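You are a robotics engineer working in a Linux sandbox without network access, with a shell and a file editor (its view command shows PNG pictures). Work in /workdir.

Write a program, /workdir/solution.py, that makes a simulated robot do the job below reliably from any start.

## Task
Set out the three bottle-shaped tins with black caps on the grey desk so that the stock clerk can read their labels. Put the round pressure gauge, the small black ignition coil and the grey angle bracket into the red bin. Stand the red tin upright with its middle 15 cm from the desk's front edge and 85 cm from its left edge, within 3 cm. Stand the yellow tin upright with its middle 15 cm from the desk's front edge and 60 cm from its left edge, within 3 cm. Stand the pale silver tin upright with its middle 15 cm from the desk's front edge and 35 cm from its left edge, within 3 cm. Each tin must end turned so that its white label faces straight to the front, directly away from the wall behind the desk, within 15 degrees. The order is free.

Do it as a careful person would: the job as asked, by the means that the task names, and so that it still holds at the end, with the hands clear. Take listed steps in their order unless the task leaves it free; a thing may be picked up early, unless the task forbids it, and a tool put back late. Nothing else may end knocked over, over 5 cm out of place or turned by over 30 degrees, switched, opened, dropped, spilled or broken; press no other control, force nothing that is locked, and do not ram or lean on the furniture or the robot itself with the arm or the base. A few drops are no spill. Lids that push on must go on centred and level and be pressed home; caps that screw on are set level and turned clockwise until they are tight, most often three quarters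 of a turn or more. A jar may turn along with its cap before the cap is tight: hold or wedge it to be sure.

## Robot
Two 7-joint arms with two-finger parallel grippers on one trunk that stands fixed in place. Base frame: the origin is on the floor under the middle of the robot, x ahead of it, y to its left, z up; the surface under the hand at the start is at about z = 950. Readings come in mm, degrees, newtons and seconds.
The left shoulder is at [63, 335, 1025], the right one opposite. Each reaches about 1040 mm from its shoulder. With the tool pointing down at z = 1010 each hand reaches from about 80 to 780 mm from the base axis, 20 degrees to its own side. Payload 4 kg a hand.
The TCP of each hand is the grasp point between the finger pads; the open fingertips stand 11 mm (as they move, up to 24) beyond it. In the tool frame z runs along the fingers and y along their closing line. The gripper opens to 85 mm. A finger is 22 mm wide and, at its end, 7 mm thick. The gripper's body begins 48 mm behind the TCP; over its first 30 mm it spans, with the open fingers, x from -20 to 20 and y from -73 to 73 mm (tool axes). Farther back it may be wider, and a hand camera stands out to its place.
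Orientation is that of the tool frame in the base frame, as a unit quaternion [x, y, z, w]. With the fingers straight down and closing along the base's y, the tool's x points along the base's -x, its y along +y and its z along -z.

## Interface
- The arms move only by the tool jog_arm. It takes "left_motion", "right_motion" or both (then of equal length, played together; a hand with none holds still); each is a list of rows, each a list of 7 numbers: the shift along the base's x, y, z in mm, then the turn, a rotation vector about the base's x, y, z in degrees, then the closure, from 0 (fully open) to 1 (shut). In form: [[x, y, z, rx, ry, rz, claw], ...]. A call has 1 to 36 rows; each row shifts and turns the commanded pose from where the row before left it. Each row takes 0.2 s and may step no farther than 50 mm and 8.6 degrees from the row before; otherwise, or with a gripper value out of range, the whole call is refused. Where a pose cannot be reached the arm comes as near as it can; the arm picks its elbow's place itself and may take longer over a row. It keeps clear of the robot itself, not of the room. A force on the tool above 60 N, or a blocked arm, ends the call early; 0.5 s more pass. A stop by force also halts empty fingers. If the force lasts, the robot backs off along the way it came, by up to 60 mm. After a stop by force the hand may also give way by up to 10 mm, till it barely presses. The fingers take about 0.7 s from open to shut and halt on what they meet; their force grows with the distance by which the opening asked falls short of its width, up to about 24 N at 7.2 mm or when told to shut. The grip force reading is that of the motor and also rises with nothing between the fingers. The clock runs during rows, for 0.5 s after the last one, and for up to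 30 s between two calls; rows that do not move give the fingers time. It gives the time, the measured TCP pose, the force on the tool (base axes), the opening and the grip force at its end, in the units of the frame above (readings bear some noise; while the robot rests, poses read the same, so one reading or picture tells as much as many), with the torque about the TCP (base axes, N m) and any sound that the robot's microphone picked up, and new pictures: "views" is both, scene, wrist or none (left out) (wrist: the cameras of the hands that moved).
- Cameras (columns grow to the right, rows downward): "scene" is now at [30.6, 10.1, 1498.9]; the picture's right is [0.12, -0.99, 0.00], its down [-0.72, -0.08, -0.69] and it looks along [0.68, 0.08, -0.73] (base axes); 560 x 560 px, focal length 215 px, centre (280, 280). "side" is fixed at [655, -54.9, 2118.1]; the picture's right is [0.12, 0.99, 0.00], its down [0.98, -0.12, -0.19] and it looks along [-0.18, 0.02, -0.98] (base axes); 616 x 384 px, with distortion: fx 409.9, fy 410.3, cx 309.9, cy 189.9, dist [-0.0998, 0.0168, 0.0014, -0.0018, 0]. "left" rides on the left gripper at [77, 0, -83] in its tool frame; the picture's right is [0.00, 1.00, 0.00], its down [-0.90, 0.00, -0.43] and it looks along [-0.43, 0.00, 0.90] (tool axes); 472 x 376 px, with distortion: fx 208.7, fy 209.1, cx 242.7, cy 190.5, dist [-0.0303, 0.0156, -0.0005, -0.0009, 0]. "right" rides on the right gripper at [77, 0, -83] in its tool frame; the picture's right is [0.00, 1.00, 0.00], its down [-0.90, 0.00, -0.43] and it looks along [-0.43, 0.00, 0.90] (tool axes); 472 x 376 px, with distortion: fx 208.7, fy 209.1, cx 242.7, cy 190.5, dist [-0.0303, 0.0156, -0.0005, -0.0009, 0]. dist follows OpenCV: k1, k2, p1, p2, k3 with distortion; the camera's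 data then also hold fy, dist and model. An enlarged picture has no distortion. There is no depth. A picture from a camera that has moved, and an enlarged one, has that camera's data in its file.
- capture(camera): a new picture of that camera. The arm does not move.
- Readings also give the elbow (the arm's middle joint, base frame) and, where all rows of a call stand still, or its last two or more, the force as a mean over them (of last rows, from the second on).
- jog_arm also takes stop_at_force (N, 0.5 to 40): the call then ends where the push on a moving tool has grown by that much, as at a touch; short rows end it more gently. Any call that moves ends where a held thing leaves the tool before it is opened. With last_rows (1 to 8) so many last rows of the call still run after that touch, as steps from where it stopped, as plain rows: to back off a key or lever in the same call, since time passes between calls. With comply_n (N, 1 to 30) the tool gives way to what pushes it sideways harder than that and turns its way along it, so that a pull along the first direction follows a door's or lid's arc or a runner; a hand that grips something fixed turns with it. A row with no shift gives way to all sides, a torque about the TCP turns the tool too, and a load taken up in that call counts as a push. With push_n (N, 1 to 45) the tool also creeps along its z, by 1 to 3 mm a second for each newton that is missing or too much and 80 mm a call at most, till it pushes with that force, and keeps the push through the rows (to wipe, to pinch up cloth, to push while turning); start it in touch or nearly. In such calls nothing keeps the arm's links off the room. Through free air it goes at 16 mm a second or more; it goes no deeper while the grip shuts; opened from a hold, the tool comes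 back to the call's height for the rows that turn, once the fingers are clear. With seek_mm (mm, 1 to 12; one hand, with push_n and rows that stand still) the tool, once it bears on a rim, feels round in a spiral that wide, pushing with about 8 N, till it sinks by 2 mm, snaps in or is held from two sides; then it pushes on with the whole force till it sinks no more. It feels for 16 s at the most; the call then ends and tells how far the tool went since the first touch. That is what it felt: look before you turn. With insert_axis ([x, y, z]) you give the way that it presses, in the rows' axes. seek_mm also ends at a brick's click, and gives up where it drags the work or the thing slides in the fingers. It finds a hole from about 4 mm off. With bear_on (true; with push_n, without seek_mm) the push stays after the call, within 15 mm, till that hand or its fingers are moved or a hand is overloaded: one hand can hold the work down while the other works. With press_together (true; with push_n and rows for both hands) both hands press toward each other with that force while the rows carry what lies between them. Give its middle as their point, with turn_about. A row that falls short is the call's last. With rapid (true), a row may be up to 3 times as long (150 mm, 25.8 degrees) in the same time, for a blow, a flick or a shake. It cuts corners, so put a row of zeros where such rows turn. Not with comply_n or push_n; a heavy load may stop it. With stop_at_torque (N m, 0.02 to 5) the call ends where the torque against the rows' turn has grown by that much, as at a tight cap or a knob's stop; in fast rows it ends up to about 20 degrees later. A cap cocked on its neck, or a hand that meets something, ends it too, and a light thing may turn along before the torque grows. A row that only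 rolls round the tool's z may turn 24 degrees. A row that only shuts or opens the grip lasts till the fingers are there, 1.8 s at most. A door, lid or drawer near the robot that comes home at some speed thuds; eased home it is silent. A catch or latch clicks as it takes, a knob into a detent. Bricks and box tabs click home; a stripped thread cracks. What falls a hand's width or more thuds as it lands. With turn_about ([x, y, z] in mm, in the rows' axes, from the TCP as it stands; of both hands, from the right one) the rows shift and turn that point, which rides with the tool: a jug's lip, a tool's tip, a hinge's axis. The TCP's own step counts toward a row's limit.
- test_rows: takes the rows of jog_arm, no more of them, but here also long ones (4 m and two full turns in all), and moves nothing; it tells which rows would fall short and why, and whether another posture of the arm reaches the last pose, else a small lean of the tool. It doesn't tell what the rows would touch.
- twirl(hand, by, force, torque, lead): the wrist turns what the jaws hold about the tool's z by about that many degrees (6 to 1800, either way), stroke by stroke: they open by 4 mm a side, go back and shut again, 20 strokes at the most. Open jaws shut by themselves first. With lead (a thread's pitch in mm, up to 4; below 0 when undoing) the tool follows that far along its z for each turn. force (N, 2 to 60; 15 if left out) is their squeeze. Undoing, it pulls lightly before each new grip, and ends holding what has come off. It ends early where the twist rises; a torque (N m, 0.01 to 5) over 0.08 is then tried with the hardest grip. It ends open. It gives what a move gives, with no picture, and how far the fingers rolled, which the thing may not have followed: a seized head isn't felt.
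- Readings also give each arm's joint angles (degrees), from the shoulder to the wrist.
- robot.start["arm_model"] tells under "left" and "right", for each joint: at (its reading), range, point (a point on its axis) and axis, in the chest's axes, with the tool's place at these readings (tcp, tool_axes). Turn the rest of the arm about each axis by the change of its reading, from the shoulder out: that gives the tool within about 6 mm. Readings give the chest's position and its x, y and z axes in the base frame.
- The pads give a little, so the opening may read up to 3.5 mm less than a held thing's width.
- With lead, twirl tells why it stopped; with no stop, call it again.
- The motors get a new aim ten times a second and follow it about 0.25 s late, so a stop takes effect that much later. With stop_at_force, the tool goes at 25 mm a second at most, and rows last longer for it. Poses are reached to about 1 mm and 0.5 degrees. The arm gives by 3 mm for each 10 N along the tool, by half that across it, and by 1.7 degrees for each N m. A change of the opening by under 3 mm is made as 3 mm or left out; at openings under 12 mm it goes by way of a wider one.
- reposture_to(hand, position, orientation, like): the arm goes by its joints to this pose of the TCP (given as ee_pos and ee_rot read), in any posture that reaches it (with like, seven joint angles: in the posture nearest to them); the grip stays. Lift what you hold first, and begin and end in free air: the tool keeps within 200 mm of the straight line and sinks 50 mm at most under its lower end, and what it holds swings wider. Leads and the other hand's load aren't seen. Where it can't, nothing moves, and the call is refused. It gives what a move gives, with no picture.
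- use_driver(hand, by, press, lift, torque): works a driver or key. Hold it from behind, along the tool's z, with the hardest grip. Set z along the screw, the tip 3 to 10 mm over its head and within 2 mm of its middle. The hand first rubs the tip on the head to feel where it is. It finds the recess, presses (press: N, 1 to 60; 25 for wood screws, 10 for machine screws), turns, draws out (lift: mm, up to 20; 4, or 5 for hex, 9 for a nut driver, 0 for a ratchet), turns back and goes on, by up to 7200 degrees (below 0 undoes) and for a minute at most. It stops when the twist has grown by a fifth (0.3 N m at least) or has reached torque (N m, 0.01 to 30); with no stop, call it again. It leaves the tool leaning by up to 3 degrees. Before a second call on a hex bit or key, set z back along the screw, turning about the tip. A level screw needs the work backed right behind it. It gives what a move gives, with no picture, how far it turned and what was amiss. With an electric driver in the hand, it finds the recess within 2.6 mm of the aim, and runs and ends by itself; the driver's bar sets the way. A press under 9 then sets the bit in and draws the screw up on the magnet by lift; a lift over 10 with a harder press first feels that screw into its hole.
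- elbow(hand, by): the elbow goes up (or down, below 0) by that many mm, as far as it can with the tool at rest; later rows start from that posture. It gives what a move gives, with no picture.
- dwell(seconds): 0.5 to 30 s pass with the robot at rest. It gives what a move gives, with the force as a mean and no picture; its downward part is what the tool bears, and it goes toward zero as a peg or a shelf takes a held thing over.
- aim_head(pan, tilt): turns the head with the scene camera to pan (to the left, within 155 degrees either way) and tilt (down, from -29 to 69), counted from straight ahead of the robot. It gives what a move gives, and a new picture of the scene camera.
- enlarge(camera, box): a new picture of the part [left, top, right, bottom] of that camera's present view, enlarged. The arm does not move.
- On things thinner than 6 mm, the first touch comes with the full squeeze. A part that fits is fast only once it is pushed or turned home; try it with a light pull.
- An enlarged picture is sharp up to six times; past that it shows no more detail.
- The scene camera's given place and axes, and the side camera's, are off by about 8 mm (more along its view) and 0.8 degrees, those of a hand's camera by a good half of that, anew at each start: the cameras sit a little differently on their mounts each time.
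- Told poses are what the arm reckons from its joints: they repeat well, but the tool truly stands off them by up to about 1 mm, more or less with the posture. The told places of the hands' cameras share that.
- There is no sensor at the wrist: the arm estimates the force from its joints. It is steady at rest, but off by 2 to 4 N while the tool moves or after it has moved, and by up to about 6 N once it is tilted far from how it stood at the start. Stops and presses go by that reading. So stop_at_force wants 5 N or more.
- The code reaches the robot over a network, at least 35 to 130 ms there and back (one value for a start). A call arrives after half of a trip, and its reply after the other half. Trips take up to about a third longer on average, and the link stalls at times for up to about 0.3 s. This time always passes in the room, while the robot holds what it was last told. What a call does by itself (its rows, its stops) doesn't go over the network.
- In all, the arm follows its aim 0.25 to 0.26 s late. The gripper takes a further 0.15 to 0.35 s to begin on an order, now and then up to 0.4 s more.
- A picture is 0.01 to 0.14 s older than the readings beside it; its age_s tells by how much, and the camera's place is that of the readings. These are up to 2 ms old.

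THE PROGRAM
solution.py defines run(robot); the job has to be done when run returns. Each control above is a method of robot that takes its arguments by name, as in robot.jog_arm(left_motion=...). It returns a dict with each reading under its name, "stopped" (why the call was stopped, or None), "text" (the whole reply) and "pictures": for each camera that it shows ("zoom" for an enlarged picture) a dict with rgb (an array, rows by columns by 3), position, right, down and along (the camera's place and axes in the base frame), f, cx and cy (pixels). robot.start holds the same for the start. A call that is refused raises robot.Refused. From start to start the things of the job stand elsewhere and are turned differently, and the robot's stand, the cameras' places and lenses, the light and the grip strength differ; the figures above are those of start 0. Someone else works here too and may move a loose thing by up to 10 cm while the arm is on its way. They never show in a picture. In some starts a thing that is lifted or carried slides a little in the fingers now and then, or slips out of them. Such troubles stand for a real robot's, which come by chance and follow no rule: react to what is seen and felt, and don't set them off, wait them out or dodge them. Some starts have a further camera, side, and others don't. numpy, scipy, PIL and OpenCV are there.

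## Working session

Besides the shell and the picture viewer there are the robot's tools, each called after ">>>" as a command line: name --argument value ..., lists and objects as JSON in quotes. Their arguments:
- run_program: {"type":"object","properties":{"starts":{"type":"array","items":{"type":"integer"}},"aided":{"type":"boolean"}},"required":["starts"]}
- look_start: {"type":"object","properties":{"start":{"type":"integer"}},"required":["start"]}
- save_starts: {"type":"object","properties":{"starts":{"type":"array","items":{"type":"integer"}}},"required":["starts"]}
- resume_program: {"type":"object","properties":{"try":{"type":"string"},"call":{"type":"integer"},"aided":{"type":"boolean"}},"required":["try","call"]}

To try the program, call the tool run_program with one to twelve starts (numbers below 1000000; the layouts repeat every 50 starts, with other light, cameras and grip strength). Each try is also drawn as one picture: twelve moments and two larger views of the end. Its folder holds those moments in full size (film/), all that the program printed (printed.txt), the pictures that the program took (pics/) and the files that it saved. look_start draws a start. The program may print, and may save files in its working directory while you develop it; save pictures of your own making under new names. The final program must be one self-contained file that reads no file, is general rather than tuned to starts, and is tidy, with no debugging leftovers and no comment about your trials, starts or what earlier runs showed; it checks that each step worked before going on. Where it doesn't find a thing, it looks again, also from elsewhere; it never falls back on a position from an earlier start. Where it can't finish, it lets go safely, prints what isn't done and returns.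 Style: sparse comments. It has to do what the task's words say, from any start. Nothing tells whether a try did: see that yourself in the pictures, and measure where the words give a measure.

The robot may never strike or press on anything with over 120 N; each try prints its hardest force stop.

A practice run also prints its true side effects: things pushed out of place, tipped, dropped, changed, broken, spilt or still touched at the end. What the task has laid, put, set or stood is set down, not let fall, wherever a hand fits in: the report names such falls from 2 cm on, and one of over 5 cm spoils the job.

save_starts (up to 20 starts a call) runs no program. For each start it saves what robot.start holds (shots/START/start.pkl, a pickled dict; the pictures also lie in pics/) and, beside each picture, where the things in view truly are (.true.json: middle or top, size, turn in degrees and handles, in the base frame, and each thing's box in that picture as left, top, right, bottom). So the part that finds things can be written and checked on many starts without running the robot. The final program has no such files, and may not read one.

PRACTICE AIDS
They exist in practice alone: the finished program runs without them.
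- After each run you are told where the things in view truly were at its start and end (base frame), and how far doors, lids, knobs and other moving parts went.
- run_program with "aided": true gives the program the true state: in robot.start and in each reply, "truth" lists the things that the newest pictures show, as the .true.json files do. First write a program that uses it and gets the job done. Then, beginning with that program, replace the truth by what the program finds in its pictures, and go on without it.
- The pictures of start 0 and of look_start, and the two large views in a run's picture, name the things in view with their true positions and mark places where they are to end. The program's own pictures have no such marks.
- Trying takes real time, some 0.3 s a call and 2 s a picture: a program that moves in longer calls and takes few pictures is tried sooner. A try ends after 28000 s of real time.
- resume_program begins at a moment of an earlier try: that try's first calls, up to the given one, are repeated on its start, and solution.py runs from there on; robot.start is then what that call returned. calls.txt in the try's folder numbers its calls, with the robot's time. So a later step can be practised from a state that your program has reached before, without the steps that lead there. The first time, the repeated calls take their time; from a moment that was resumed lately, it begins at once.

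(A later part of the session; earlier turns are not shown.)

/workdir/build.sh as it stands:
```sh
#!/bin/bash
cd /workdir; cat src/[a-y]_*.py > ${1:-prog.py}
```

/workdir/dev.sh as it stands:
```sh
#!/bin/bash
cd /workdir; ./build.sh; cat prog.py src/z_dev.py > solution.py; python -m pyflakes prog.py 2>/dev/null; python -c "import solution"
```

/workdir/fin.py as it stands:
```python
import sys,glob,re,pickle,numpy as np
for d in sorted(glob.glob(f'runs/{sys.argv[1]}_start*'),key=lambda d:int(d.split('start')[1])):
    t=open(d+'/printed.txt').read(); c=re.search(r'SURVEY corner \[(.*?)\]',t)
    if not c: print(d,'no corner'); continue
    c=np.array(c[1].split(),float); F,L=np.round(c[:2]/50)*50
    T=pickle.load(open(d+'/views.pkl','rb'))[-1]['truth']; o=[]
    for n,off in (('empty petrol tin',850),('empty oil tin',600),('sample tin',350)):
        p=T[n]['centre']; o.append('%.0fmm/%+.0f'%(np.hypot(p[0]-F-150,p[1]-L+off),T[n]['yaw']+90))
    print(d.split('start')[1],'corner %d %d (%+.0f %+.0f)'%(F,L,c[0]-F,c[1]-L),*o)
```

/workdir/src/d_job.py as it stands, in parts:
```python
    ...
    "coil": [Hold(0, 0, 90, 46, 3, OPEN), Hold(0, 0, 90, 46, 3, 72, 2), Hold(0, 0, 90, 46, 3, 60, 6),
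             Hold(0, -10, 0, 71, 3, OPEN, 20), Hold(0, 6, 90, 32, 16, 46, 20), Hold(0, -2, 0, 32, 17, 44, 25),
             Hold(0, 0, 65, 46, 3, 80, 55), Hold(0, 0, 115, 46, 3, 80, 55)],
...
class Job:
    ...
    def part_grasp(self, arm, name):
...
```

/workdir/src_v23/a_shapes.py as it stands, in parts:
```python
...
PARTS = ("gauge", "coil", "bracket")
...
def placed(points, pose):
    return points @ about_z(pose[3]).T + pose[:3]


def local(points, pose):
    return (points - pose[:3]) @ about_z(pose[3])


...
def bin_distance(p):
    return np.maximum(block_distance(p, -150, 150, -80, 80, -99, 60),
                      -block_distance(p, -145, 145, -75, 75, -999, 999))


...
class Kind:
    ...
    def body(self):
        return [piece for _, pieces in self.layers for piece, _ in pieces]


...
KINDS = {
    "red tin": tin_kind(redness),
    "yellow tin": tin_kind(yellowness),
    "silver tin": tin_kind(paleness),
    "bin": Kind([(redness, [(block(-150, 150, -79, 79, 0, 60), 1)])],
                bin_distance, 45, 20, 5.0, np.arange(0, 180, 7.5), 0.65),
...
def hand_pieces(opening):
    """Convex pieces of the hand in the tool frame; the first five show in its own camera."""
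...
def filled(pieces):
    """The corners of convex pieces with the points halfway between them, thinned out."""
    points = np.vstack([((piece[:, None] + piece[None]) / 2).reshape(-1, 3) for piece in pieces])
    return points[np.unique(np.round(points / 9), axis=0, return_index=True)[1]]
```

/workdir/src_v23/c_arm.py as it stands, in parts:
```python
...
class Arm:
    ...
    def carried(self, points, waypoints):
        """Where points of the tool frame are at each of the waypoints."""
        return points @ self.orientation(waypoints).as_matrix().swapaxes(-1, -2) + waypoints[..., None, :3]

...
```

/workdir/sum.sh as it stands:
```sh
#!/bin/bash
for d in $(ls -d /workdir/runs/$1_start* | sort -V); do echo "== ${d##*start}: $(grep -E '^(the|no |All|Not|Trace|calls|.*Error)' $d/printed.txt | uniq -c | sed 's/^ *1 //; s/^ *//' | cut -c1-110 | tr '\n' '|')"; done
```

```bash
cd /workdir && sed -i 's/Hold(0, 6, 90, 32, 16, 46, 20), Hold(0, -2, 0, 32, 17, 44, 25)/Hold(0, 5, 90, 36, 16, 50, 20), Hold(0, -2, 0, 36, 17, 48, 25)/' src/d_job.py && sed -n '/^def label_direction/,$p' src/b_vision.py; cat > gap2.py <<'E'
import sys
src=''.join(open(f'src/{f}').read() for f in ('a_shapes.py','b_vision.py','c_arm.py','d_job.py'))
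exec(src)
class R: start={}
job=Job(R); arm=job.right
tray=np.array([670,-281,950,90.])
np.set_printoptions(precision=0,suppress=True,linewidth=200)
def chosen(name,pose):
    job.poses={'bin':tray,name:pose}
    g,w,o=job.part_grasp(arm,name)
    return bin_distance(local(arm.carried(filled(hand_pieces(o)),g[None]),tray)).min(),w,o
print(chosen('coil',np.array([529,-295,950,118.])))
for name in PARTS:
  for gap in (10,20,30):
    res=[]
    for yaw in range(0,360,15):
        pose=np.array([500,-290,950,yaw*1.0]); body=placed(np.vstack(KINDS[name].body),pose)
        pose[0]+=590-gap-body[:,0].max()
        res.append(chosen(name,pose))
    res=np.array(res); print(name,gap,res[:,0]); print('     w  ',res[:,1])
E
python gap2.py
```

```text
def label_direction(view, pose):
    """Which way a tin's label faces, from its line of print; None where no print shows."""
    toward = bearing(view.eye - pose[:3])
    angles = np.arange(-70, 70.1, 0.5)
    heights = np.arange(50, 88.0)
    rim = pose[:2] + TIN_RADIUS * heading(toward + angles)
    points = np.dstack(np.broadcast_arrays(*rim.T, pose[2] + heights[:, None]))
    grey, seen = view.sample(view.rgb[..., 0] + view.rgb[..., 1], points)
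    closed = cv2.morphologyEx(cv2.GaussianBlur(grey, (0, 0), 1), cv2.MORPH_CLOSE, np.ones((19, 1)))
    ink = ((1 - grey / (closed + 1)) * seen)[np.abs(heights - PRINT_HEIGHT) < 6].mean(0)
    inked = np.clip(cv2.dilate(cv2.blur(ink[None], (5, 1)), np.ones((1, 9)))[0] / 0.08, 0, 1) - 0.5
    centres = np.arange(-100, 100.1, 0.5)
    fit = (np.abs(angles - centres[:, None]) <= PRINT_HALF_ANGLE + 3) @ inked
    return toward + centres[fit.argmax()] - PRINT_OFF_CENTRE if fit.max() > 12 else None


def fresh_edges(before, after, points):
    """Plan of the sharp edges that only the later view shows, as unit vectors at twice their angle."""
    (old, was_seen), (new, seen) = (view.sample(np.log(view.rgb + 40), points) for view in (before, after))
    old, soft, new = slopes(old, 1.0), slopes(new, 2.5), slopes(new, 1.0)
    thin = cv2.Canny(*(np.int16(part * 8000) for part in np.dsplit(new, 2)), 110, 220, L2gradient=True) > 0
    old, soft, new = (((slope[..., :3] + 1j * slope[..., 3:]) ** 2).sum(-1) for slope in (old, soft, new))
    fresh = thin & (abs(new) > np.maximum(2 * cv2.dilate(abs(old), np.ones((3, 3))), 0.3 * abs(soft)))
    fresh = fresh * cv2.erode(seen * was_seen, np.ones((7, 7)))
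    field = cv2.blur(fresh[..., None] * heading(np.angle(new, deg=True)), (3, 3))
    return field / np.maximum(np.linalg.norm(field, axis=-1, keepdims=True), 0.1)


def new_outline(before, after, centre, grain=1.5):
    """Points in space on the edges of what has come to lie near centre between two sets of like views."""
    xs, ys = (centre[i] + np.arange(-300, 300, grain) for i in (0, 1))
    fields = [fresh_edges(*pair, grid(xs, ys, DESK)) for pair in zip(before, after)]
    layers = []
    for z in DESK + np.arange(0, 104, 2.0):
        total = 0
        for view, field in zip(after, fields):
            scale = (view.eye[2] - DESK) / (view.eye[2] - z)
            warp = np.c_[scale * np.eye(2), (1 - scale) * (view.eye[:2] - (xs[0], ys[0])) / grain]
            total += cv2.warpAffine(field, warp, (len(xs), len(ys)), flags=cv2.WARP_INVERSE_MAP | cv2.INTER_LINEAR)
        votes = np.linalg.norm(total, axis=-1)
        layers.append(np.c_[grid(xs, ys, z)[votes > 3.3], votes[votes > 3.3]])
    points, votes, wins = np.vstack(layers)[:, :3], np.vstack(layers)[:, 3], 0
    for view in after:
        ray = np.unique(np.round(view.project(points) / 2) @ (1, 10000), return_inverse=True)[1]
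        best = np.zeros(len(votes))
        np.maximum.at(best, ray, votes)
        wins += votes > best[ray] - 0.3
    return points[(wins >= 4) & (points[:, 2] > DESK + 11)]


def largest_cluster(points):
    """The largest group of the points that is no wider than a part; None if there is none."""
    points = points[KDTree(points).query_ball_point(points, 6, return_length=True) > 5]
    if len(points) < 50:
        return None
    plan = KDTree(points[:, :2])
    middle = points[plan.query_ball_point(points[:, :2], 45, return_length=True).argmax()]
    for radius in (80, 60):
        cluster = points[apart(points, middle) < radius]
        middle = cluster.mean(0)
    return cluster


def edge_field(view, points):
    """Plan of a view's edges as complex numbers: at twice their angle, of length 1 where they are sharp."""
    shades, seen = view.sample(np.log(view.rgb + 30), points)
    slope = slopes(shades, 1.0)
    field = ((slope[..., :3] + 1j * slope[..., 3:]) ** 2).sum(-1)
    return field / (abs(field) + 0.05 ** 2) * cv2.erode(seen, np.ones((7, 7)))
(np.float64(18.99688938369442), 36, 48)
gauge 10 [27. 27. 27. 25. 17.  3. -0.  3. 15. 11. 15. 19. 22. 19. 15. 11. 15.  3. -0.  3. 17. 25. 27. 27.]
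     w   [64. 64. 64. 64. 64. 64. 64. 64. 64. 64. 64. 64. 64. 64. 64. 64. 64. 64. 64. 64. 64. 64. 64. 64.]
gauge 20 [27. 27. 20. 27. 27. 10.  3. 10. 25. 21. 17. 27. 27. 27. 17. 21. 25. 10.  3. 10. 27. 27. 20. 27.]
     w   [64. 64. 64. 64. 64. 64. 64. 64. 64. 64. 64. 64. 64. 64. 64. 64. 64. 64. 64. 64. 64. 64. 64. 64.]
gauge 30 [27. 27. 27. 25. 16. 17.  7. 17. 27. 27. 27. 24. 27. 24. 27. 27. 27. 17.  7. 17. 16. 25. 27. 27.]
     w   [64. 64. 64. 64. 64. 64. 64. 64. 64. 64. 64. 64. 64. 64. 64. 64. 64. 64. 64. 64. 64. 64. 64. 64.]
coil 10 [26. 13. 13.  6.  6. 10. 14. 10.  6.  6. 13. 13. 26.  6. 13. -1.  1.  7. 22.  8.  5.  6.  6. 11.]
     w   [46. 46. 36. 36. 36. 36. 36. 36. 36. 36. 36. 46. 46. 46. 46. 46. 36. 71. 71. 71. 36. 46. 36. 46.]
coil 20 [31. 23. 13. 14. 15. 19. 13. 19. 15. 14. 13. 23. 31. 16. 22.  6.  9. 17. 25. 18. 14. 10. 11. 21.]
     w   [46. 46. 46. 36. 36. 36. 71. 36. 36. 36. 46. 46. 46. 46. 46. 46. 36. 71. 71. 71. 36. 36. 46. 46.]
coil 30 [31. 31. 19. 13. 16. 13. 22. 13. 16. 13. 19. 31. 31. 25.  9. 10. 17. 25. 25. 25. 18.  9. 16. 30.]
     w   [46. 46. 46. 46. 36. 71. 71. 71. 36. 46. 46. 46. 46. 46. 46. 36. 36. 71. 71. 71. 71. 46. 46. 46.]
bracket 10 [25. 14. 23.  9. -1.  7. 16. 25. 33. 40. 45. 47. 47. 47. 45. 40. 33. 25. 16.  7. -1.  9. 23. 14.]
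     w   [50. 50. 50. 50.  7.  7.  7.  7.  7.  7.  7.  7.  7.  7.  7.  7.  7.  7.  7.  7.  7. 50. 50. 50.]
bracket 20 [29. 24. 13. 19.  7. 14. 26. 35. 41. 44. 54. 57. 57. 57. 54. 44. 41. 35. 26. 14.  7. 19. 13. 24.]
     w   [50. 50. 50. 50.  7.  7.  7.  7.  7.  7.  7.  7.  7.  7.  7.  7.  7.  7.  7.  7.  7. 50. 50. 50.]
bracket 30 [29. 29. 23.  8. 15. 24. 36. 41. 41. 48. 64. 67. 67. 67. 64. 48. 41. 41. 36. 24. 15.  8. 23. 29.]
     w   [50. 50. 50.  7.  7.  7.  7.  7.  7.  7.  7.  7.  7.  7.  7.  7.  7.  7.  7.  7.  7.  7. 50. 50.]
```

```bash
cd /workdir && ./dev.sh && cp -r src src_v24
```

```text
(no output)
```

>>> run_program --starts '[80,81,82,83,34,85,86,87,88,89,90,184]' --aided true

```text
start 80: the program ran to its end; ended at 492 s after 259 calls; force stops 0; side effects: none; picture: runs/027_start80/film.png
truly, at the start (base frame, mm): pressure gauge middle [354.0, -190.0, 963.0], turned -133.0 degrees; parts bin middle [620.0, -382.0, 980.0], turned 0.0 degrees; ignition coil middle [345.0, -375.0, 966.0], turned 178.0 degrees; engine bracket middle [384.0, 76.0, 965.0], turned -134.0 degrees; empty petrol tin middle [597.0, -153.0, 1036.0], turned 146.0 degrees; empty oil tin middle [598.0, -12.0, 1036.0], turned -102.0 degrees; sample tin middle [574.0, 228.0, 1036.0], turned 17.0 degrees; empty oil tin cap middle [598.0, -12.0, 1116.0], turned -102.0 degrees; sample tin cap middle [574.0, 228.0, 1116.0], turned 17.0 degrees; empty petrol tin cap middle [597.0, -153.0, 1116.0], turned 146.0 degrees; end cover middle [472.0, -535.0, 962.0], turned -114.0 degrees; seal box middle [401.0, -697.0, 980.0], turned -71.0 degrees; seal box middle [821.0, -434.0, 980.0], turned -93.0 degrees
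truly, at the end (base frame, mm): pressure gauge middle [631.0, -373.0, 967.0], turned 120.0 degrees; parts bin middle [620.0, -382.0, 980.0], turned 0.0 degrees; ignition coil middle [624.0, -295.0, 970.0], turned 90.0 degrees; engine bracket middle [632.0, -475.0, 969.0], turned 150.0 degrees; empty petrol tin middle [449.0, -203.0, 1036.0], turned -89.0 degrees; grey desk top [650.0, -160.0, 950.0], turned -90.0 degrees; empty oil tin middle [450.0, 46.0, 1036.0], turned -88.0 degrees; sample tin middle [452.0, 296.0, 1036.0], turned -95.0 degrees; sample tin cap middle [452.0, 296.0, 1116.0], turned -95.0 degrees; end cover middle [472.0, -535.0, 962.0], turned -114.0 degrees; empty petrol tin cap middle [449.0, -203.0, 1116.0], turned -89.0 degrees; seal box middle [401.0, -697.0, 980.0], turned -71.0 degrees; pliers middle [607.0, -729.0, 958.0], turned -91.0 degrees; rucksack middle [753.0, 496.0, 1169.0], turned -80.0 degrees; empty oil tin cap middle [450.0, 46.0, 1116.0], turned -88.0 degrees

start 81: the program ran to its end; ended at 481 s after 241 calls; force stops 0; side effects: none; picture: runs/027_start81/film.png
truly, at the start (base frame, mm): pressure gauge middle [430.0, -196.0, 963.0], turned -144.0 degrees; parts bin middle [619.0, -354.0, 980.0], turned -91.0 degrees; ignition coil middle [405.0, -369.0, 966.0], turned 110.0 degrees; engine bracket middle [487.0, 122.0, 965.0], turned -109.0 degrees; empty petrol tin middle [670.0, -130.0, 1036.0], turned 7.0 degrees; grey desk top [650.0, -110.0, 950.0], turned -90.0 degrees; empty oil tin middle [623.0, 36.0, 1036.0], turned -139.0 degrees; sample tin middle [622.0, 283.0, 1036.0], turned -5.0 degrees; empty oil tin cap middle [623.0, 36.0, 1116.0], turned -139.0 degrees; sample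 tin cap middle [622.0, 283.0, 1116.0], turned -5.0 degrees; empty petrol tin cap middle [670.0, -130.0, 1116.0], turned 7.0 degrees
truly, at the end (base frame, mm): pressure gauge middle [631.0, -345.0, 967.0], turned -152.0 degrees; parts bin middle [619.0, -354.0, 980.0], turned -91.0 degrees; ignition coil middle [717.0, -354.0, 970.0], turned 29.0 degrees; engine bracket middle [529.0, -348.0, 969.0], turned -2.0 degrees; empty petrol tin middle [450.0, -156.0, 1036.0], turned -89.0 degrees; grey desk top [650.0, -110.0, 950.0], turned -90.0 degrees; empty oil tin middle [449.0, 97.0, 1036.0], turned -89.0 degrees; sample tin middle [450.0, 348.0, 1036.0], turned -93.0 degrees; sample tin cap middle [450.0, 348.0, 1116.0], turned -93.0 degrees; end cover middle [544.0, -533.0, 962.0], turned -114.0 degrees; seal box middle [472.0, -695.0, 980.0], turned -71.0 degrees; empty petrol tin cap middle [450.0, -156.0, 1116.0], turned -89.0 degrees; empty oil tin cap middle [449.0, 97.0, 1116.0], turned -89.0 degrees

start 82: the program ran to its end; ended at 535 s after 271 calls; force stops 0; side effects: none; picture: runs/027_start82/film.png
truly, at the start (base frame, mm): pressure gauge middle [488.0, -127.0, 963.0], turned 72.0 degrees; parts bin middle [670.0, -343.0, 980.0], turned 0.0 degrees; ignition coil middle [384.0, -329.0, 966.0], turned -72.0 degrees; engine bracket middle [493.0, 49.0, 965.0], turned 45.0 degrees; empty petrol tin middle [680.0, -28.0, 1036.0], turned 39.0 degrees; grey desk top [700.0, -110.0, 950.0], turned -90.0 degrees; empty oil tin middle [661.0, 138.0, 1036.0], turned 163.0 degrees; sample tin middle [630.0, 297.0, 1036.0], turned -150.0 degrees; empty oil tin cap middle [661.0, 138.0, 1116.0], turned 163.0 degrees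; sample tin cap middle [630.0, 297.0, 1116.0], turned -150.0 degrees; end cover middle [522.0, -496.0, 962.0], turned -114.0 degrees; empty petrol tin cap middle [680.0, -28.0, 1116.0], turned 39.0 degrees
truly, at the end (base frame, mm): pressure gauge middle [684.0, -343.0, 967.0], turned 59.0 degrees; parts bin middle [670.0, -343.0, 980.0], turned 0.0 degrees; ignition coil middle [672.0, -245.0, 970.0], turned -90.0 degrees; engine bracket middle [648.0, -425.0, 969.0], turned 0.0 degrees; empty petrol tin middle [497.0, -156.0, 1036.0], turned -89.0 degrees; grey desk top [700.0, -110.0, 950.0], turned -90.0 degrees; empty oil tin middle [499.0, 95.0, 1036.0], turned -94.0 degrees; sample tin middle [500.0, 346.0, 1036.0], turned -93.0 degrees; sample tin cap middle [500.0, 346.0, 1116.0], turned -93.0 degrees; end cover middle [522.0, -496.0, 962.0], turned -114.0 degrees; seal box middle [451.0, -658.0, 980.0], turned -71.0 degrees; empty petrol tin cap middle [497.0, -156.0, 1116.0], turned -89.0 degrees; empty oil tin cap middle [499.0, 95.0, 1116.0], turned -94.0 degrees

start 83: the program ran to its end; ended at 500 s after 259 calls; force stops 0; side effects: none; picture: runs/027_start83/film.png
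truly, at the start (base frame, mm): pressure gauge middle [418.0, -216.0, 963.0], turned -48.0 degrees; parts bin middle [595.0, -304.0, 980.0], turned -178.0 degrees; ignition coil middle [284.0, -523.0, 966.0], turned 139.0 degrees; engine bracket middle [427.0, 44.0, 965.0], turned 31.0 degrees; empty petrol tin middle [592.0, -71.0, 1036.0], turned -12.0 degrees; empty oil tin middle [563.0, 94.0, 1036.0], turned -160.0 degrees; sample tin middle [573.0, 293.0, 1036.0], turned -103.0 degrees; empty oil tin cap middle [563.0, 94.0, 1116.0], turned -160.0 degrees; empty petrol tin cap middle [592.0, -71.0, 1116.0], turned -12.0 degrees; end cover middle [422.0, -483.0, 962.0], turned -114.0 degrees; sample tin cap middle [573.0, 293.0, 1116.0], turned -103.0 degrees; seal box middle [351.0, -645.0, 980.0], turned -71.0 degrees; seal box middle [771.0, -383.0, 980.0], turned -93.0 degrees; pump body middle [758.0, 215.0, 1035.0], turned -97.0 degrees; seal box middle [763.0, -9.0, 980.0], turned -104.0 degrees
truly, at the end (base frame, mm): pressure gauge middle [605.0, -328.0, 967.0], turned 62.0 degrees; parts bin middle [595.0, -304.0, 980.0], turned -178.0 degrees; ignition coil middle [596.0, -228.0, 970.0], turned 92.0 degrees; engine bracket middle [603.0, -403.0, 969.0], turned -88.0 degrees; empty petrol tin middle [400.0, -155.0, 1036.0], turned -88.0 degrees; grey desk top [600.0, -110.0, 950.0], turned -90.0 degrees; empty oil tin middle [400.0, 96.0, 1036.0], turned -89.0 degrees; sample tin middle [405.0, 346.0, 1036.0], turned -90.0 degrees; sample tin cap middle [405.0, 346.0, 1116.0], turned -90.0 degrees; end cover middle [422.0, -483.0, 962.0], turned -114.0 degrees; seal box middle [351.0, -645.0, 980.0], turned -71.0 degrees; empty petrol tin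 cap middle [400.0, -155.0, 1116.0], turned -88.0 degrees; pliers middle [557.0, -677.0, 958.0], turned -91.0 degrees; empty oil tin cap middle [400.0, 96.0, 1116.0], turned -89.0 degrees; rucksack middle [703.0, 548.0, 1169.0], turned -80.0 degrees

start 34: the program ran to its end; ended at 490 s after 259 calls; force stops 0; side effects: none; picture: runs/027_start34/film.png
truly, at the start (base frame, mm): pressure gauge middle [387.0, -308.0, 963.0], turned -92.0 degrees; parts bin middle [670.0, -281.0, 980.0], turned 0.0 degrees; ignition coil middle [529.0, -295.0, 966.0], turned 118.0 degrees; engine bracket middle [387.0, 2.0, 965.0], turned 24.0 degrees; empty petrol tin middle [613.0, 39.0, 1036.0], turned -39.0 degrees; grey desk top [700.0, -60.0, 950.0], turned -90.0 degrees; empty oil tin middle [650.0, 179.0, 1036.0], turned -10.0 degrees; sample tin middle [659.0, 326.0, 1036.0], turned 100.0 degrees; empty petrol tin cap middle [613.0, 39.0, 1116.0], turned -39.0 degrees; end cover middle [522.0, -434.0, 962.0], turned -114.0 degrees; empty oil tin cap middle [650.0, 179.0, 1116.0], turned -10.0 degrees; sample tin cap middle [659.0, 326.0, 1116.0], turned 100.0 degrees; seal box middle [451.0, -596.0, 980.0], turned -71.0 degrees
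truly, at the end (base frame, mm): pressure gauge middle [679.0, -274.0, 967.0], turned 120.0 degrees; parts bin middle [670.0, -281.0, 980.0], turned 0.0 degrees; ignition coil middle [672.0, -187.0, 970.0], turned -180.0 degrees; engine bracket middle [650.0, -364.0, 969.0], turned 0.0 degrees; empty petrol tin middle [500.0, -105.0, 1036.0], turned -90.0 degrees; grey desk top [700.0, -60.0, 950.0], turned -90.0 degrees; empty oil tin middle [500.0, 147.0, 1036.0], turned -93.0 degrees; sample tin middle [500.0, 397.0, 1036.0], turned -90.0 degrees; sample tin cap middle [500.0, 397.0, 1116.0], turned -90.0 degrees; seal box middle [451.0, -596.0, 980.0], turned -71.0 degrees; end cover middle [522.0, -434.0, 962.0], turned -114.0 degrees; empty oil tin cap middle [500.0, 147.0, 1116.0], turned -93.0 degrees; empty petrol tin cap middle [500.0, -105.0, 1116.0], turned -90.0 degrees; pliers middle [657.0, -628.0, 958.0], turned -91.0 degrees

start 85: the program ran to its end; ended at 429 s after 213 calls; force stops 0; side effects: none; picture: runs/027_start85/film.png
truly, at the start (base frame, mm): pressure gauge middle [288.0, -287.0, 963.0], turned 175.0 degrees; parts bin middle [615.0, -362.0, 980.0], turned 9.0 degrees; ignition coil middle [415.0, -259.0, 966.0], turned -71.0 degrees; engine bracket middle [379.0, 6.0, 965.0], turned 136.0 degrees; empty petrol tin middle [510.0, -102.0, 1036.0], turned 60.0 degrees; grey desk top [600.0, -160.0, 950.0], turned -90.0 degrees; empty oil tin middle [493.0, 86.0, 1036.0], turned -93.0 degrees; sample tin middle [504.0, 245.0, 1036.0], turned 76.0 degrees; empty oil tin cap middle [493.0, 86.0, 1116.0], turned -93.0 degrees; empty petrol tin cap middle [510.0, -102.0, 1116.0], turned 60.0 degrees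; sample tin cap middle [504.0, 245.0, 1116.0], turned 76.0 degrees; pump body middle [758.0, 171.0, 1035.0], turned -97.0 degrees; end cover middle [422.0, -527.0, 962.0], turned -114.0 degrees; seal box middle [763.0, -53.0, 980.0], turned -104.0 degrees
truly, at the end (base frame, mm): pressure gauge middle [604.0, -367.0, 967.0], turned -50.0 degrees; parts bin middle [615.0, -362.0, 980.0], turned 9.0 degrees; ignition coil middle [603.0, -268.0, 970.0], turned -81.0 degrees; engine bracket middle [608.0, -451.0, 969.0], turned 9.0 degrees; empty petrol tin middle [399.0, -203.0, 1036.0], turned -92.0 degrees; grey desk top [600.0, -160.0, 950.0], turned -90.0 degrees; empty oil tin middle [401.0, 48.0, 1036.0], turned -91.0 degrees; sample tin middle [400.0, 298.0, 1036.0], turned -88.0 degrees; sample tin cap middle [400.0, 298.0, 1116.0], turned -88.0 degrees; end cover middle [422.0, -527.0, 962.0], turned -114.0 degrees; empty petrol tin cap middle [399.0, -203.0, 1116.0], turned -92.0 degrees; seal box middle [351.0, -689.0, 980.0], turned -71.0 degrees; rucksack middle [703.0, 504.0, 1169.0], turned -80.0 degrees; pliers middle [557.0, -721.0, 958.0], turned -91.0 degrees; empty oil tin cap middle [401.0, 48.0, 1116.0], turned -91.0 degrees

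start 86: the program ran to its end; ended at 436 s after 217 calls; force stops 0; side effects: none; picture: runs/027_start86/film.png
truly, at the start (base frame, mm): pressure gauge middle [371.0, -272.0, 963.0], turned 159.0 degrees; parts bin middle [561.0, -380.0, 980.0], turned 0.0 degrees; ignition coil middle [344.0, -404.0, 966.0], turned -101.0 degrees; engine bracket middle [344.0, -111.0, 965.0], turned -95.0 degrees; empty petrol tin middle [542.0, -142.0, 1036.0], turned -115.0 degrees; grey desk top [650.0, -110.0, 950.0], turned -90.0 degrees; empty oil tin middle [551.0, 50.0, 1036.0], turned 134.0 degrees; sample tin middle [558.0, 238.0, 1036.0], turned 9.0 degrees; empty oil tin cap middle [551.0, 50.0, 1116.0], turned 134.0 degrees; sample tin cap middle [558.0, 238.0, 1116.0], turned 9.0 degrees; empty petrol tin cap middle [542.0, -142.0, 1116.0], turned -115.0 degrees; end cover middle [413.0, -533.0, 962.0], turned -114.0 degrees; pump body middle [749.0, 165.0, 1035.0], turned -97.0 degrees
truly, at the end (base frame, mm): pressure gauge middle [550.0, -370.0, 967.0], turned -120.0 degrees; parts bin middle [561.0, -380.0, 980.0], turned 0.0 degrees; ignition coil middle [562.0, -290.0, 970.0], turned -91.0 degrees; engine bracket middle [574.0, -454.0, 969.0], turned -150.0 degrees; empty petrol tin middle [451.0, -153.0, 1036.0], turned -89.0 degrees; grey desk top [650.0, -110.0, 950.0], turned -90.0 degrees; empty oil tin middle [449.0, 97.0, 1036.0], turned -92.0 degrees; sample tin middle [449.0, 348.0, 1036.0], turned -94.0 degrees; sample tin cap middle [449.0, 348.0, 1116.0], turned -94.0 degrees; end cover middle [413.0, -533.0, 962.0], turned -114.0 degrees; seal box middle [342.0, -695.0, 980.0], turned -71.0 degrees; empty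 petrol tin cap middle [451.0, -153.0, 1116.0], turned -89.0 degrees; rucksack middle [694.0, 498.0, 1169.0], turned -80.0 degrees; empty oil tin cap middle [449.0, 97.0, 1116.0], turned -92.0 degrees; pliers middle [548.0, -727.0, 958.0], turned -91.0 degrees

start 87: the program ran to its end; ended at 469 s after 246 calls; force stops 0; side effects: none; picture: runs/027_start87/film.png
truly, at the start (base frame, mm): pressure gauge middle [442.0, -154.0, 963.0], turned 125.0 degrees; parts bin middle [611.0, -330.0, 980.0], turned 0.0 degrees; ignition coil middle [419.0, -304.0, 966.0], turned -126.0 degrees; engine bracket middle [425.0, 28.0, 965.0], turned 13.0 degrees; empty petrol tin middle [626.0, -52.0, 1036.0], turned 107.0 degrees; grey desk top [700.0, -60.0, 950.0], turned -90.0 degrees; empty oil tin middle [609.0, 162.0, 1036.0], turned 69.0 degrees; sample tin middle [571.0, 310.0, 1036.0], turned -150.0 degrees; empty oil tin cap middle [609.0, 162.0, 1116.0], turned 69.0 degrees; sample tin cap middle [571.0, 310.0, 1116.0], turned -150.0 degrees; empty petrol tin cap middle [626.0, -52.0, 1116.0], turned 107.0 degrees; end cover middle [463.0, -483.0, 962.0], turned -114.0 degrees
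truly, at the end (base frame, mm): pressure gauge middle [601.0, -319.0, 967.0], turned -118.0 degrees; parts bin middle [611.0, -330.0, 980.0], turned 0.0 degrees; ignition coil middle [613.0, -236.0, 970.0], turned -90.0 degrees; engine bracket middle [624.0, -403.0, 969.0], turned -150.0 degrees; empty petrol tin middle [501.0, -104.0, 1036.0], turned -87.0 degrees; grey desk top [700.0, -60.0, 950.0], turned -90.0 degrees; empty oil tin middle [500.0, 145.0, 1036.0], turned -90.0 degrees; sample tin middle [501.0, 395.0, 1036.0], turned -89.0 degrees; sample tin cap middle [501.0, 395.0, 1116.0], turned -89.0 degrees; end cover middle [463.0, -483.0, 962.0], turned -114.0 degrees; seal box middle [392.0, -645.0, 980.0], turned -71.0 degrees; empty oil tin cap middle [500.0, 145.0, 1116.0], turned -90.0 degrees; pliers middle [598.0, -677.0, 958.0], turned -91.0 degrees; empty petrol tin cap middle [501.0, -104.0, 1116.0], turned -87.0 degrees; rucksack middle [744.0, 548.0, 1169.0], turned -80.0 degrees

start 88: the program ran to its end; ended at 466 s after 228 calls; force stops 0; side effects: none; picture: runs/027_start88/film.png
truly, at the start (base frame, mm): pressure gauge middle [399.0, -240.0, 963.0], turned 175.0 degrees; parts bin middle [610.0, -330.0, 980.0], turned 0.0 degrees; ignition coil middle [437.0, -356.0, 966.0], turned -158.0 degrees; engine bracket middle [451.0, 9.0, 965.0], turned 99.0 degrees; empty petrol tin middle [603.0, -106.0, 1036.0], turned -91.0 degrees; grey desk top [700.0, -60.0, 950.0], turned -90.0 degrees; empty oil tin middle [588.0, 80.0, 1036.0], turned 175.0 degrees; sample tin middle [594.0, 282.0, 1036.0], turned 175.0 degrees; empty oil tin cap middle [588.0, 80.0, 1116.0], turned 175.0 degrees; empty petrol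 tin cap middle [603.0, -106.0, 1116.0], turned -91.0 degrees; sample tin cap middle [594.0, 282.0, 1116.0], turned 175.0 degrees; end cover middle [462.0, -483.0, 962.0], turned -114.0 degrees; seal box middle [390.0, -645.0, 980.0], turned -71.0 degrees
truly, at the end (base frame, mm): pressure gauge middle [599.0, -327.0, 967.0], turned -116.0 degrees; parts bin middle [610.0, -330.0, 980.0], turned 0.0 degrees; ignition coil middle [612.0, -244.0, 970.0], turned 90.0 degrees; engine bracket middle [624.0, -421.0, 969.0], turned 150.0 degrees; empty petrol tin middle [500.0, -105.0, 1036.0], turned -86.0 degrees; grey desk top [700.0, -60.0, 950.0], turned -90.0 degrees; empty oil tin middle [500.0, 147.0, 1036.0], turned -95.0 degrees; sample tin middle [502.0, 395.0, 1036.0], turned -92.0 degrees; sample tin cap middle [502.0, 395.0, 1116.0], turned -92.0 degrees; end cover middle [462.0, -483.0, 962.0], turned -114.0 degrees; seal box middle [390.0, -645.0, 980.0], turned -71.0 degrees; empty oil tin cap middle [500.0, 147.0, 1116.0], turned -95.0 degrees; pliers middle [597.0, -677.0, 958.0], turned -91.0 degrees; empty petrol tin cap middle [500.0, -105.0, 1116.0], turned -86.0 degrees; rucksack middle [743.0, 548.0, 1169.0], turned -80.0 degrees

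start 89: the program ran to its end; ended at 500 s after 255 calls; force stops 0; side effects: none; picture: runs/027_start89/film.png
truly, at the start (base frame, mm): pressure gauge middle [446.0, -365.0, 963.0], turned -52.0 degrees; parts bin middle [652.0, -380.0, 980.0], turned 0.0 degrees; ignition coil middle [353.0, -249.0, 966.0], turned 96.0 degrees; engine bracket middle [397.0, 66.0, 965.0], turned 38.0 degrees; empty petrol tin middle [681.0, -68.0, 1036.0], turned 40.0 degrees; grey desk top [650.0, -110.0, 950.0], turned -90.0 degrees; empty oil tin middle [632.0, 80.0, 1036.0], turned -10.0 degrees; sample tin middle [658.0, 218.0, 1036.0], turned 101.0 degrees; empty oil tin cap middle [632.0, 80.0, 1116.0], turned -10.0 degrees; sample tin cap middle [658.0, 218.0, 1116.0], turned 101.0 degrees; empty petrol tin cap middle [681.0, -68.0, 1116.0], turned 40.0 degrees; end cover middle [504.0, -533.0, 962.0], turned -114.0 degrees
truly, at the end (base frame, mm): pressure gauge middle [663.0, -376.0, 967.0], turned 60.0 degrees; parts bin middle [652.0, -380.0, 980.0], turned 0.0 degrees; ignition coil middle [652.0, -286.0, 970.0], turned 89.0 degrees; engine bracket middle [664.0, -466.0, 969.0], turned 150.0 degrees; empty petrol tin middle [452.0, -155.0, 1036.0], turned -89.0 degrees; grey desk top [650.0, -110.0, 950.0], turned -90.0 degrees; empty oil tin middle [453.0, 94.0, 1036.0], turned -94.0 degrees; sample tin middle [452.0, 344.0, 1036.0], turned -90.0 degrees; sample tin cap middle [452.0, 344.0, 1116.0], turned -90.0 degrees; end cover middle [504.0, -533.0, 962.0], turned -114.0 degrees; seal box middle [432.0, -695.0, 980.0], turned -71.0 degrees; empty petrol tin cap middle [452.0, -155.0, 1116.0], turned -89.0 degrees; empty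 oil tin cap middle [453.0, 94.0, 1116.0], turned -94.0 degrees

start 90: the program ran to its end; ended at 428 s after 216 calls; force stops 0; side effects: none; picture: runs/027_start90/film.png
truly, at the start (base frame, mm): pressure gauge middle [295.0, -297.0, 963.0], turned 156.0 degrees; parts bin middle [570.0, -344.0, 980.0], turned 0.0 degrees; ignition coil middle [359.0, -124.0, 966.0], turned 9.0 degrees; engine bracket middle [290.0, 108.0, 965.0], turned -27.0 degrees; empty petrol tin middle [562.0, -110.0, 1036.0], turned -75.0 degrees; empty oil tin middle [515.0, 91.0, 1036.0], turned -93.0 degrees; sample tin middle [556.0, 295.0, 1036.0], turned -11.0 degrees; empty oil tin cap middle [515.0, 91.0, 1116.0], turned -93.0 degrees; empty petrol tin cap middle [562.0, -110.0, 1116.0], turned -75.0 degrees; sample tin cap middle [556.0, 295.0, 1116.0], turned -11.0 degrees; end cover middle [422.0, -497.0, 962.0], turned -114.0 degrees; pump body middle [758.0, 201.0, 1035.0], turned -97.0 degrees; seal box middle [763.0, -22.0, 980.0], turned -104.0 degrees
truly, at the end (base frame, mm): pressure gauge middle [560.0, -342.0, 967.0], turned -117.0 degrees; parts bin middle [570.0, -344.0, 980.0], turned 0.0 degrees; ignition coil middle [572.0, -254.0, 970.0], turned -90.0 degrees; engine bracket middle [595.0, -434.0, 969.0], turned 180.0 degrees; empty petrol tin middle [401.0, -155.0, 1036.0], turned -85.0 degrees; grey desk top [600.0, -110.0, 950.0], turned -90.0 degrees; empty oil tin middle [401.0, 97.0, 1036.0], turned -93.0 degrees; sample tin middle [403.0, 346.0, 1036.0], turned -93.0 degrees; sample tin cap middle [403.0, 346.0, 1116.0], turned -93.0 degrees; end cover middle [422.0, -497.0, 962.0], turned -114.0 degrees; seal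 box middle [351.0, -658.0, 980.0], turned -71.0 degrees; empty petrol tin cap middle [401.0, -155.0, 1116.0], turned -85.0 degrees; empty oil tin cap middle [401.0, 97.0, 1116.0], turned -93.0 degrees; pliers middle [557.0, -691.0, 958.0], turned -91.0 degrees; rucksack middle [703.0, 534.0, 1169.0], turned -80.0 degrees

start 184: the program ran to its end; ended at 473 s after 253 calls; force stops 0; side effects: none; picture: runs/027_start184/film.png
truly, at the start (base frame, mm): pressure gauge middle [387.0, -308.0, 963.0], turned -92.0 degrees; parts bin middle [670.0, -281.0, 980.0], turned 0.0 degrees; ignition coil middle [529.0, -295.0, 966.0], turned 118.0 degrees; engine bracket middle [387.0, 2.0, 965.0], turned 24.0 degrees; empty petrol tin middle [613.0, 39.0, 1036.0], turned -39.0 degrees; grey desk top [700.0, -60.0, 950.0], turned -90.0 degrees; empty oil tin middle [650.0, 179.0, 1036.0], turned -10.0 degrees; sample tin middle [659.0, 326.0, 1036.0], turned 100.0 degrees; empty petrol tin cap middle [613.0, 39.0, 1116.0], turned -39.0 degrees; empty oil tin cap middle [650.0, 179.0, 1116.0], turned -10.0 degrees; sample tin cap middle [659.0, 326.0, 1116.0], turned 100.0 degrees; end cover middle [522.0, -434.0, 962.0], turned -114.0 degrees
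truly, at the end (base frame, mm): pressure gauge middle [678.0, -269.0, 967.0], turned 125.0 degrees; parts bin middle [670.0, -281.0, 980.0], turned 0.0 degrees; ignition coil middle [672.0, -190.0, 970.0], turned -180.0 degrees; engine bracket middle [659.0, -365.0, 969.0], turned 30.0 degrees; empty petrol tin middle [500.0, -103.0, 1036.0], turned -93.0 degrees; grey desk top [700.0, -60.0, 950.0], turned -90.0 degrees; empty oil tin middle [500.0, 147.0, 1036.0], turned -93.0 degrees; sample tin middle [501.0, 396.0, 1036.0], turned -89.0 degrees; sample tin cap middle [501.0, 396.0, 1116.0], turned -89.0 degrees; seal box middle [451.0, -596.0, 980.0], turned -71.0 degrees; end cover middle [522.0, -434.0, 962.0], turned -114.0 degrees; empty oil tin cap middle [500.0, 147.0, 1116.0], turned -93.0 degrees; empty petrol tin cap middle [500.0, -103.0, 1116.0], turned -93.0 degrees; pliers middle [657.0, -628.0, 958.0], turned -91.0 degrees
```

```bash
cd /workdir && ./sum.sh 027 | cut -c1-200; python fin.py 027; ./build.sh solution.py; grep -c "dev only" solution.py; awk 'length>120' solution.py | wc -l; wc -l solution.py; python -c "import solution"; sed -n '/^HOLDS/,/^}/p' solution.py
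```

```text
== 34: All done.|calls 259 time 489.7 cpu 90|
== 80: the coil could not be set down there|All done.|calls 259 time 491.6 cpu 97|
== 81: the yellow tin slipped out of the fingers|All done.|calls 241 time 480.2 cpu 91|
== 82: All done.|calls 271 time 534.6 cpu 91|
== 83: All done.|calls 259 time 499.1 cpu 89|
== 85: All done.|calls 213 time 428.9 cpu 93|
== 86: All done.|calls 217 time 435.2 cpu 87|
== 87: 2 the coil lies elsewhere now|All done.|calls 246 time 469.0 cpu 94|
== 88: All done.|calls 228 time 465.5 cpu 91|
== 89: All done.|calls 255 time 499.6 cpu 92|
== 90: the yellow tin slipped out of the fingers|All done.|calls 216 time 427.5 cpu 89|
== 184: All done.|calls 253 time 472.8 cpu 90|
34 corner 350 750 (+1 -4) 5mm/+0 3mm/-3 3mm/+0
80 corner 300 650 (+2 -2) 3mm/+1 4mm/+2 4mm/-5
81 corner 300 700 (+0 -2) 6mm/+1 3mm/+1 2mm/-3
82 corner 350 700 (+3 -5) 7mm/+1 5mm/-4 4mm/-3
83 corner 250 700 (+4 -3) 5mm/+2 4mm/+1 6mm/+0
85 corner 250 650 (+3 -3) 3mm/-2 2mm/-1 2mm/+2
86 corner 300 700 (-3 -3) 3mm/+1 3mm/-2 2mm/-4
87 corner 350 750 (+2 -4) 4mm/+3 5mm/+0 5mm/+1
88 corner 350 750 (+2 -5) 5mm/+4 3mm/-5 5mm/-2
89 corner 300 700 (+1 -6) 5mm/+1 7mm/-4 6mm/+0
90 corner 250 700 (+4 -4) 5mm/+5 3mm/-3 5mm/-3
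184 corner 350 750 (-0 -5) 3mm/-3 3mm/-3 4mm/+1
0
0
1173 solution.py
HOLDS = {
    "gauge": [Hold(0, 0, 90 + skew, 64, tips, opening, cost + (skew / 24) ** 2)
              for skew in range(-54, 55, 18) for tips, opening, cost in ((3, OPEN, 0), (3, 76, 6), (11, 76, 14))],
    "coil": [Hold(0, 0, 90, 46, 3, OPEN), Hold(0, 0, 90, 46, 3, 72, 2), Hold(0, 0, 90, 46, 3, 60, 6),
             Hold(0, -10, 0, 71, 3, OPEN, 20), Hold(0, 5, 90, 36, 16, 50, 20), Hold(0, -2, 0, 36, 17, 48, 25),
             Hold(0, 0, 65, 46, 3, 80, 55), Hold(0, 0, 115, 46, 3, 80, 55)],
    "bracket": [Hold(41.5, 0, 0, 7, 11, 36), Hold(41.5, 0, 0, 7, 11, 22, 3),
                Hold(10, 0, 90, 50, 2, 66, 25), Hold(30, 0, 90, 50, 2, 66, 28), Hold(-12, 0, 90, 50, 2, 62, 45)],
}
```

```bash
cd /workdir && grep -B32 -A6 "could not be set down" runs/027_start80/printed.txt | cut -c1-175
```

```text
   #47 t142 right 15rows [ 472.2 -277.8 1008.9] op 64.3 j [ 16  17  12  94  -4  70 -98]    gf 34.0
BINMOVED#48 False
SUNK#49 gauge 9.0 fit0 0.27 max 0.58 true 10 z 989
   #50 t145 right 11rows [ 619.7 -379.9 1054.1] op 64.3 j [   6   37   25   55  -15   91 -136]    gf 34.4
   #51 t148 right 8rows g [ 619.3 -379.7 1005.7] op 64.3 j [   7   38   25   63  -15   83 -135]    gf 34.4
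   #52 t150 right 12rows g [ 619.8 -380.3  982.1] op 64.3 j [   7   38   24   66  -15   79 -134] row 9 (right hand): TOUCH   gf 34.1
   #53 t152 right 5rows g [ 619.4 -380.5  981. ] op 64.3 j [   7   38   24   67  -15   78 -134] row 3 (right hand): TOUCH   gf 34.4
   #54 t153 right 4rows [ 619.4 -380.5  981.3] op 64.3 j [   7   38   24   67  -15   78 -134]    gf 34.3
   #55 t155 right 4rows [ 619.3 -380.   981.4] op 78.7 j [   7   38   25   66  -15   78 -134]    gf 0.0
   #56 t156 right 3rows [ 619.  -380.8 1021.8] op 78.7 j [   7   37   25   61  -15   85 -135]    gf 0.0
   #57 t158 right 6rows [ 619.  -379.9 1199.3] op 78.7 j [   2   36   26   29  -17  111 -139]    gf 0.1
   #58 t159 right 4rows [ 619.  -379.9 1199.3] op 85.1 j [   2   36   26   29  -17  111 -139]    gf 0.0
   #59 t164 right 21rows [ 593.5 -382.  1200.2] op 85.1 j [ -5  34   3  31  -2 112   2]    gf 0.1
spot#60 bin right True [0.75] [ 622.8 -385.5  950.    90. ] ERR [ 2.8 -3.5  0.   0. ]
spot#61 gauge right True [0.82, 0.61] [ 620.3 -380.5  954.    29.3] ERR [ 1.9 -0.3  0.  -0.7]
   #62 t170 right 21rows [ 537.9 -395.6 1219.8] op 85.1 j [   5   26   29   41  -14  113 -135]    gf 0.0
   #64 t173 right 12rows [ 581.9 -414.1 1219.7] op 85.1 j [ -4  32  16  31 -10 112 -67]    gf 0.0
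   #66 t176 right 12rows [ 612.8 -377.6 1219.2] op 85.1 j [ -4  33   4  28  -3 110   2]    gf 0.1
   #68 t179 right 12rows [ 588.9 -337.8 1220.1] op 85.1 j [ -3  32  -8  31   5 112  71]    gf 0.1
   #70 t182 right 12rows [ 541.6 -348.9 1220.2] op 85.1 j [-11  27 -20  40  10 112 139]    gf 0.0
   #72 t187 right 20rows [ 345.4 -375.1 1199.8] op 85.1 j [-13  -3  -3  81   0 102   9]    gf 0.1
spot#73 coil right True [0.78, 0.71] [ 345.5 -375.2  950.   179.9] ERR [ 0.5 -0.2  0.   1.9]
   #74 t189 right 5rows [ 345.4 -375.3 1049.6] op 85.1 j [-13  -2  -3 108   0  74  10]    gf 0.1
spot#75 coil right True [0.72, 0.68] [ 346.4 -376.3  950.   177. ] ERR [ 1.4 -1.3  0.  -1. ]
   #76 t191 right 2rows [ 346.3 -375.8 1020.2] op 85.1 j [-12   0  -3 112   0  68   6]    gf 0.1
   #77 t193 right 7rows g [ 346.4 -376.8  973.9] op 85.1 j [-12   3  -3 118   0  59   6]    gf 0.0
spot#78 coil right True [0.67, 0.66] [ 345.9 -376.3  950.   179.7] ERR [ 0.9 -1.3  0.   1.7]
   #79 t196 right 4rows [ 346.6 -376.6  974.4] op 46.1 j [-12   3  -3 118   0  59   6]    gf 36.5
slot coil [ 622.5 -296.4  978.   -93.9    0. ] crowd [3.3]
   #81 t199 right 9rows [ 465.2 -342.5 1012.9] op 46.1 j [ -4  15  -2  95   1  69 -37]    gf 36.9
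BINMOVED#82 True
   #83 t202 right 9rows [ 346.3 -376.4 1011.5] op 46.1 j [-13   0  -3 113   0  67   6]    gf 36.7
the coil could not be set down there
   #84 t205 right 12rows g [ 347.  -376.3  974.6] op 46.1 j [-12   3  -3 118   0  59   5] row 12 (right hand): TOUCH   gf 36.9
   #85 t207 right 4rows [ 347.  -376.3  974.5] op 60.5 j [-12   3  -3 118   0  59   5]    gf 0.1
   #86 t208 right 3rows [ 345.9 -376.  1014.8] op 60.5 j [-12   0  -3 113   0  67   5]    gf 0.0
   #87 t210 right 6rows [ 346.2 -376.2 1199.9] op 60.5 j [-12  -2  -2  81   0 102   6]    gf 0.1
   #88 t211 right 4rows [ 346.3 -376.3 1199.9] op 85.1 j [-12  -2  -2  81   0 102   6]    gf 0.1
   #89 t213 right 7rows [ 592.7 -385.8 1199.4] op 85.1 j [ -7  34  -1  31   1 112   0]    gf 0.0
```

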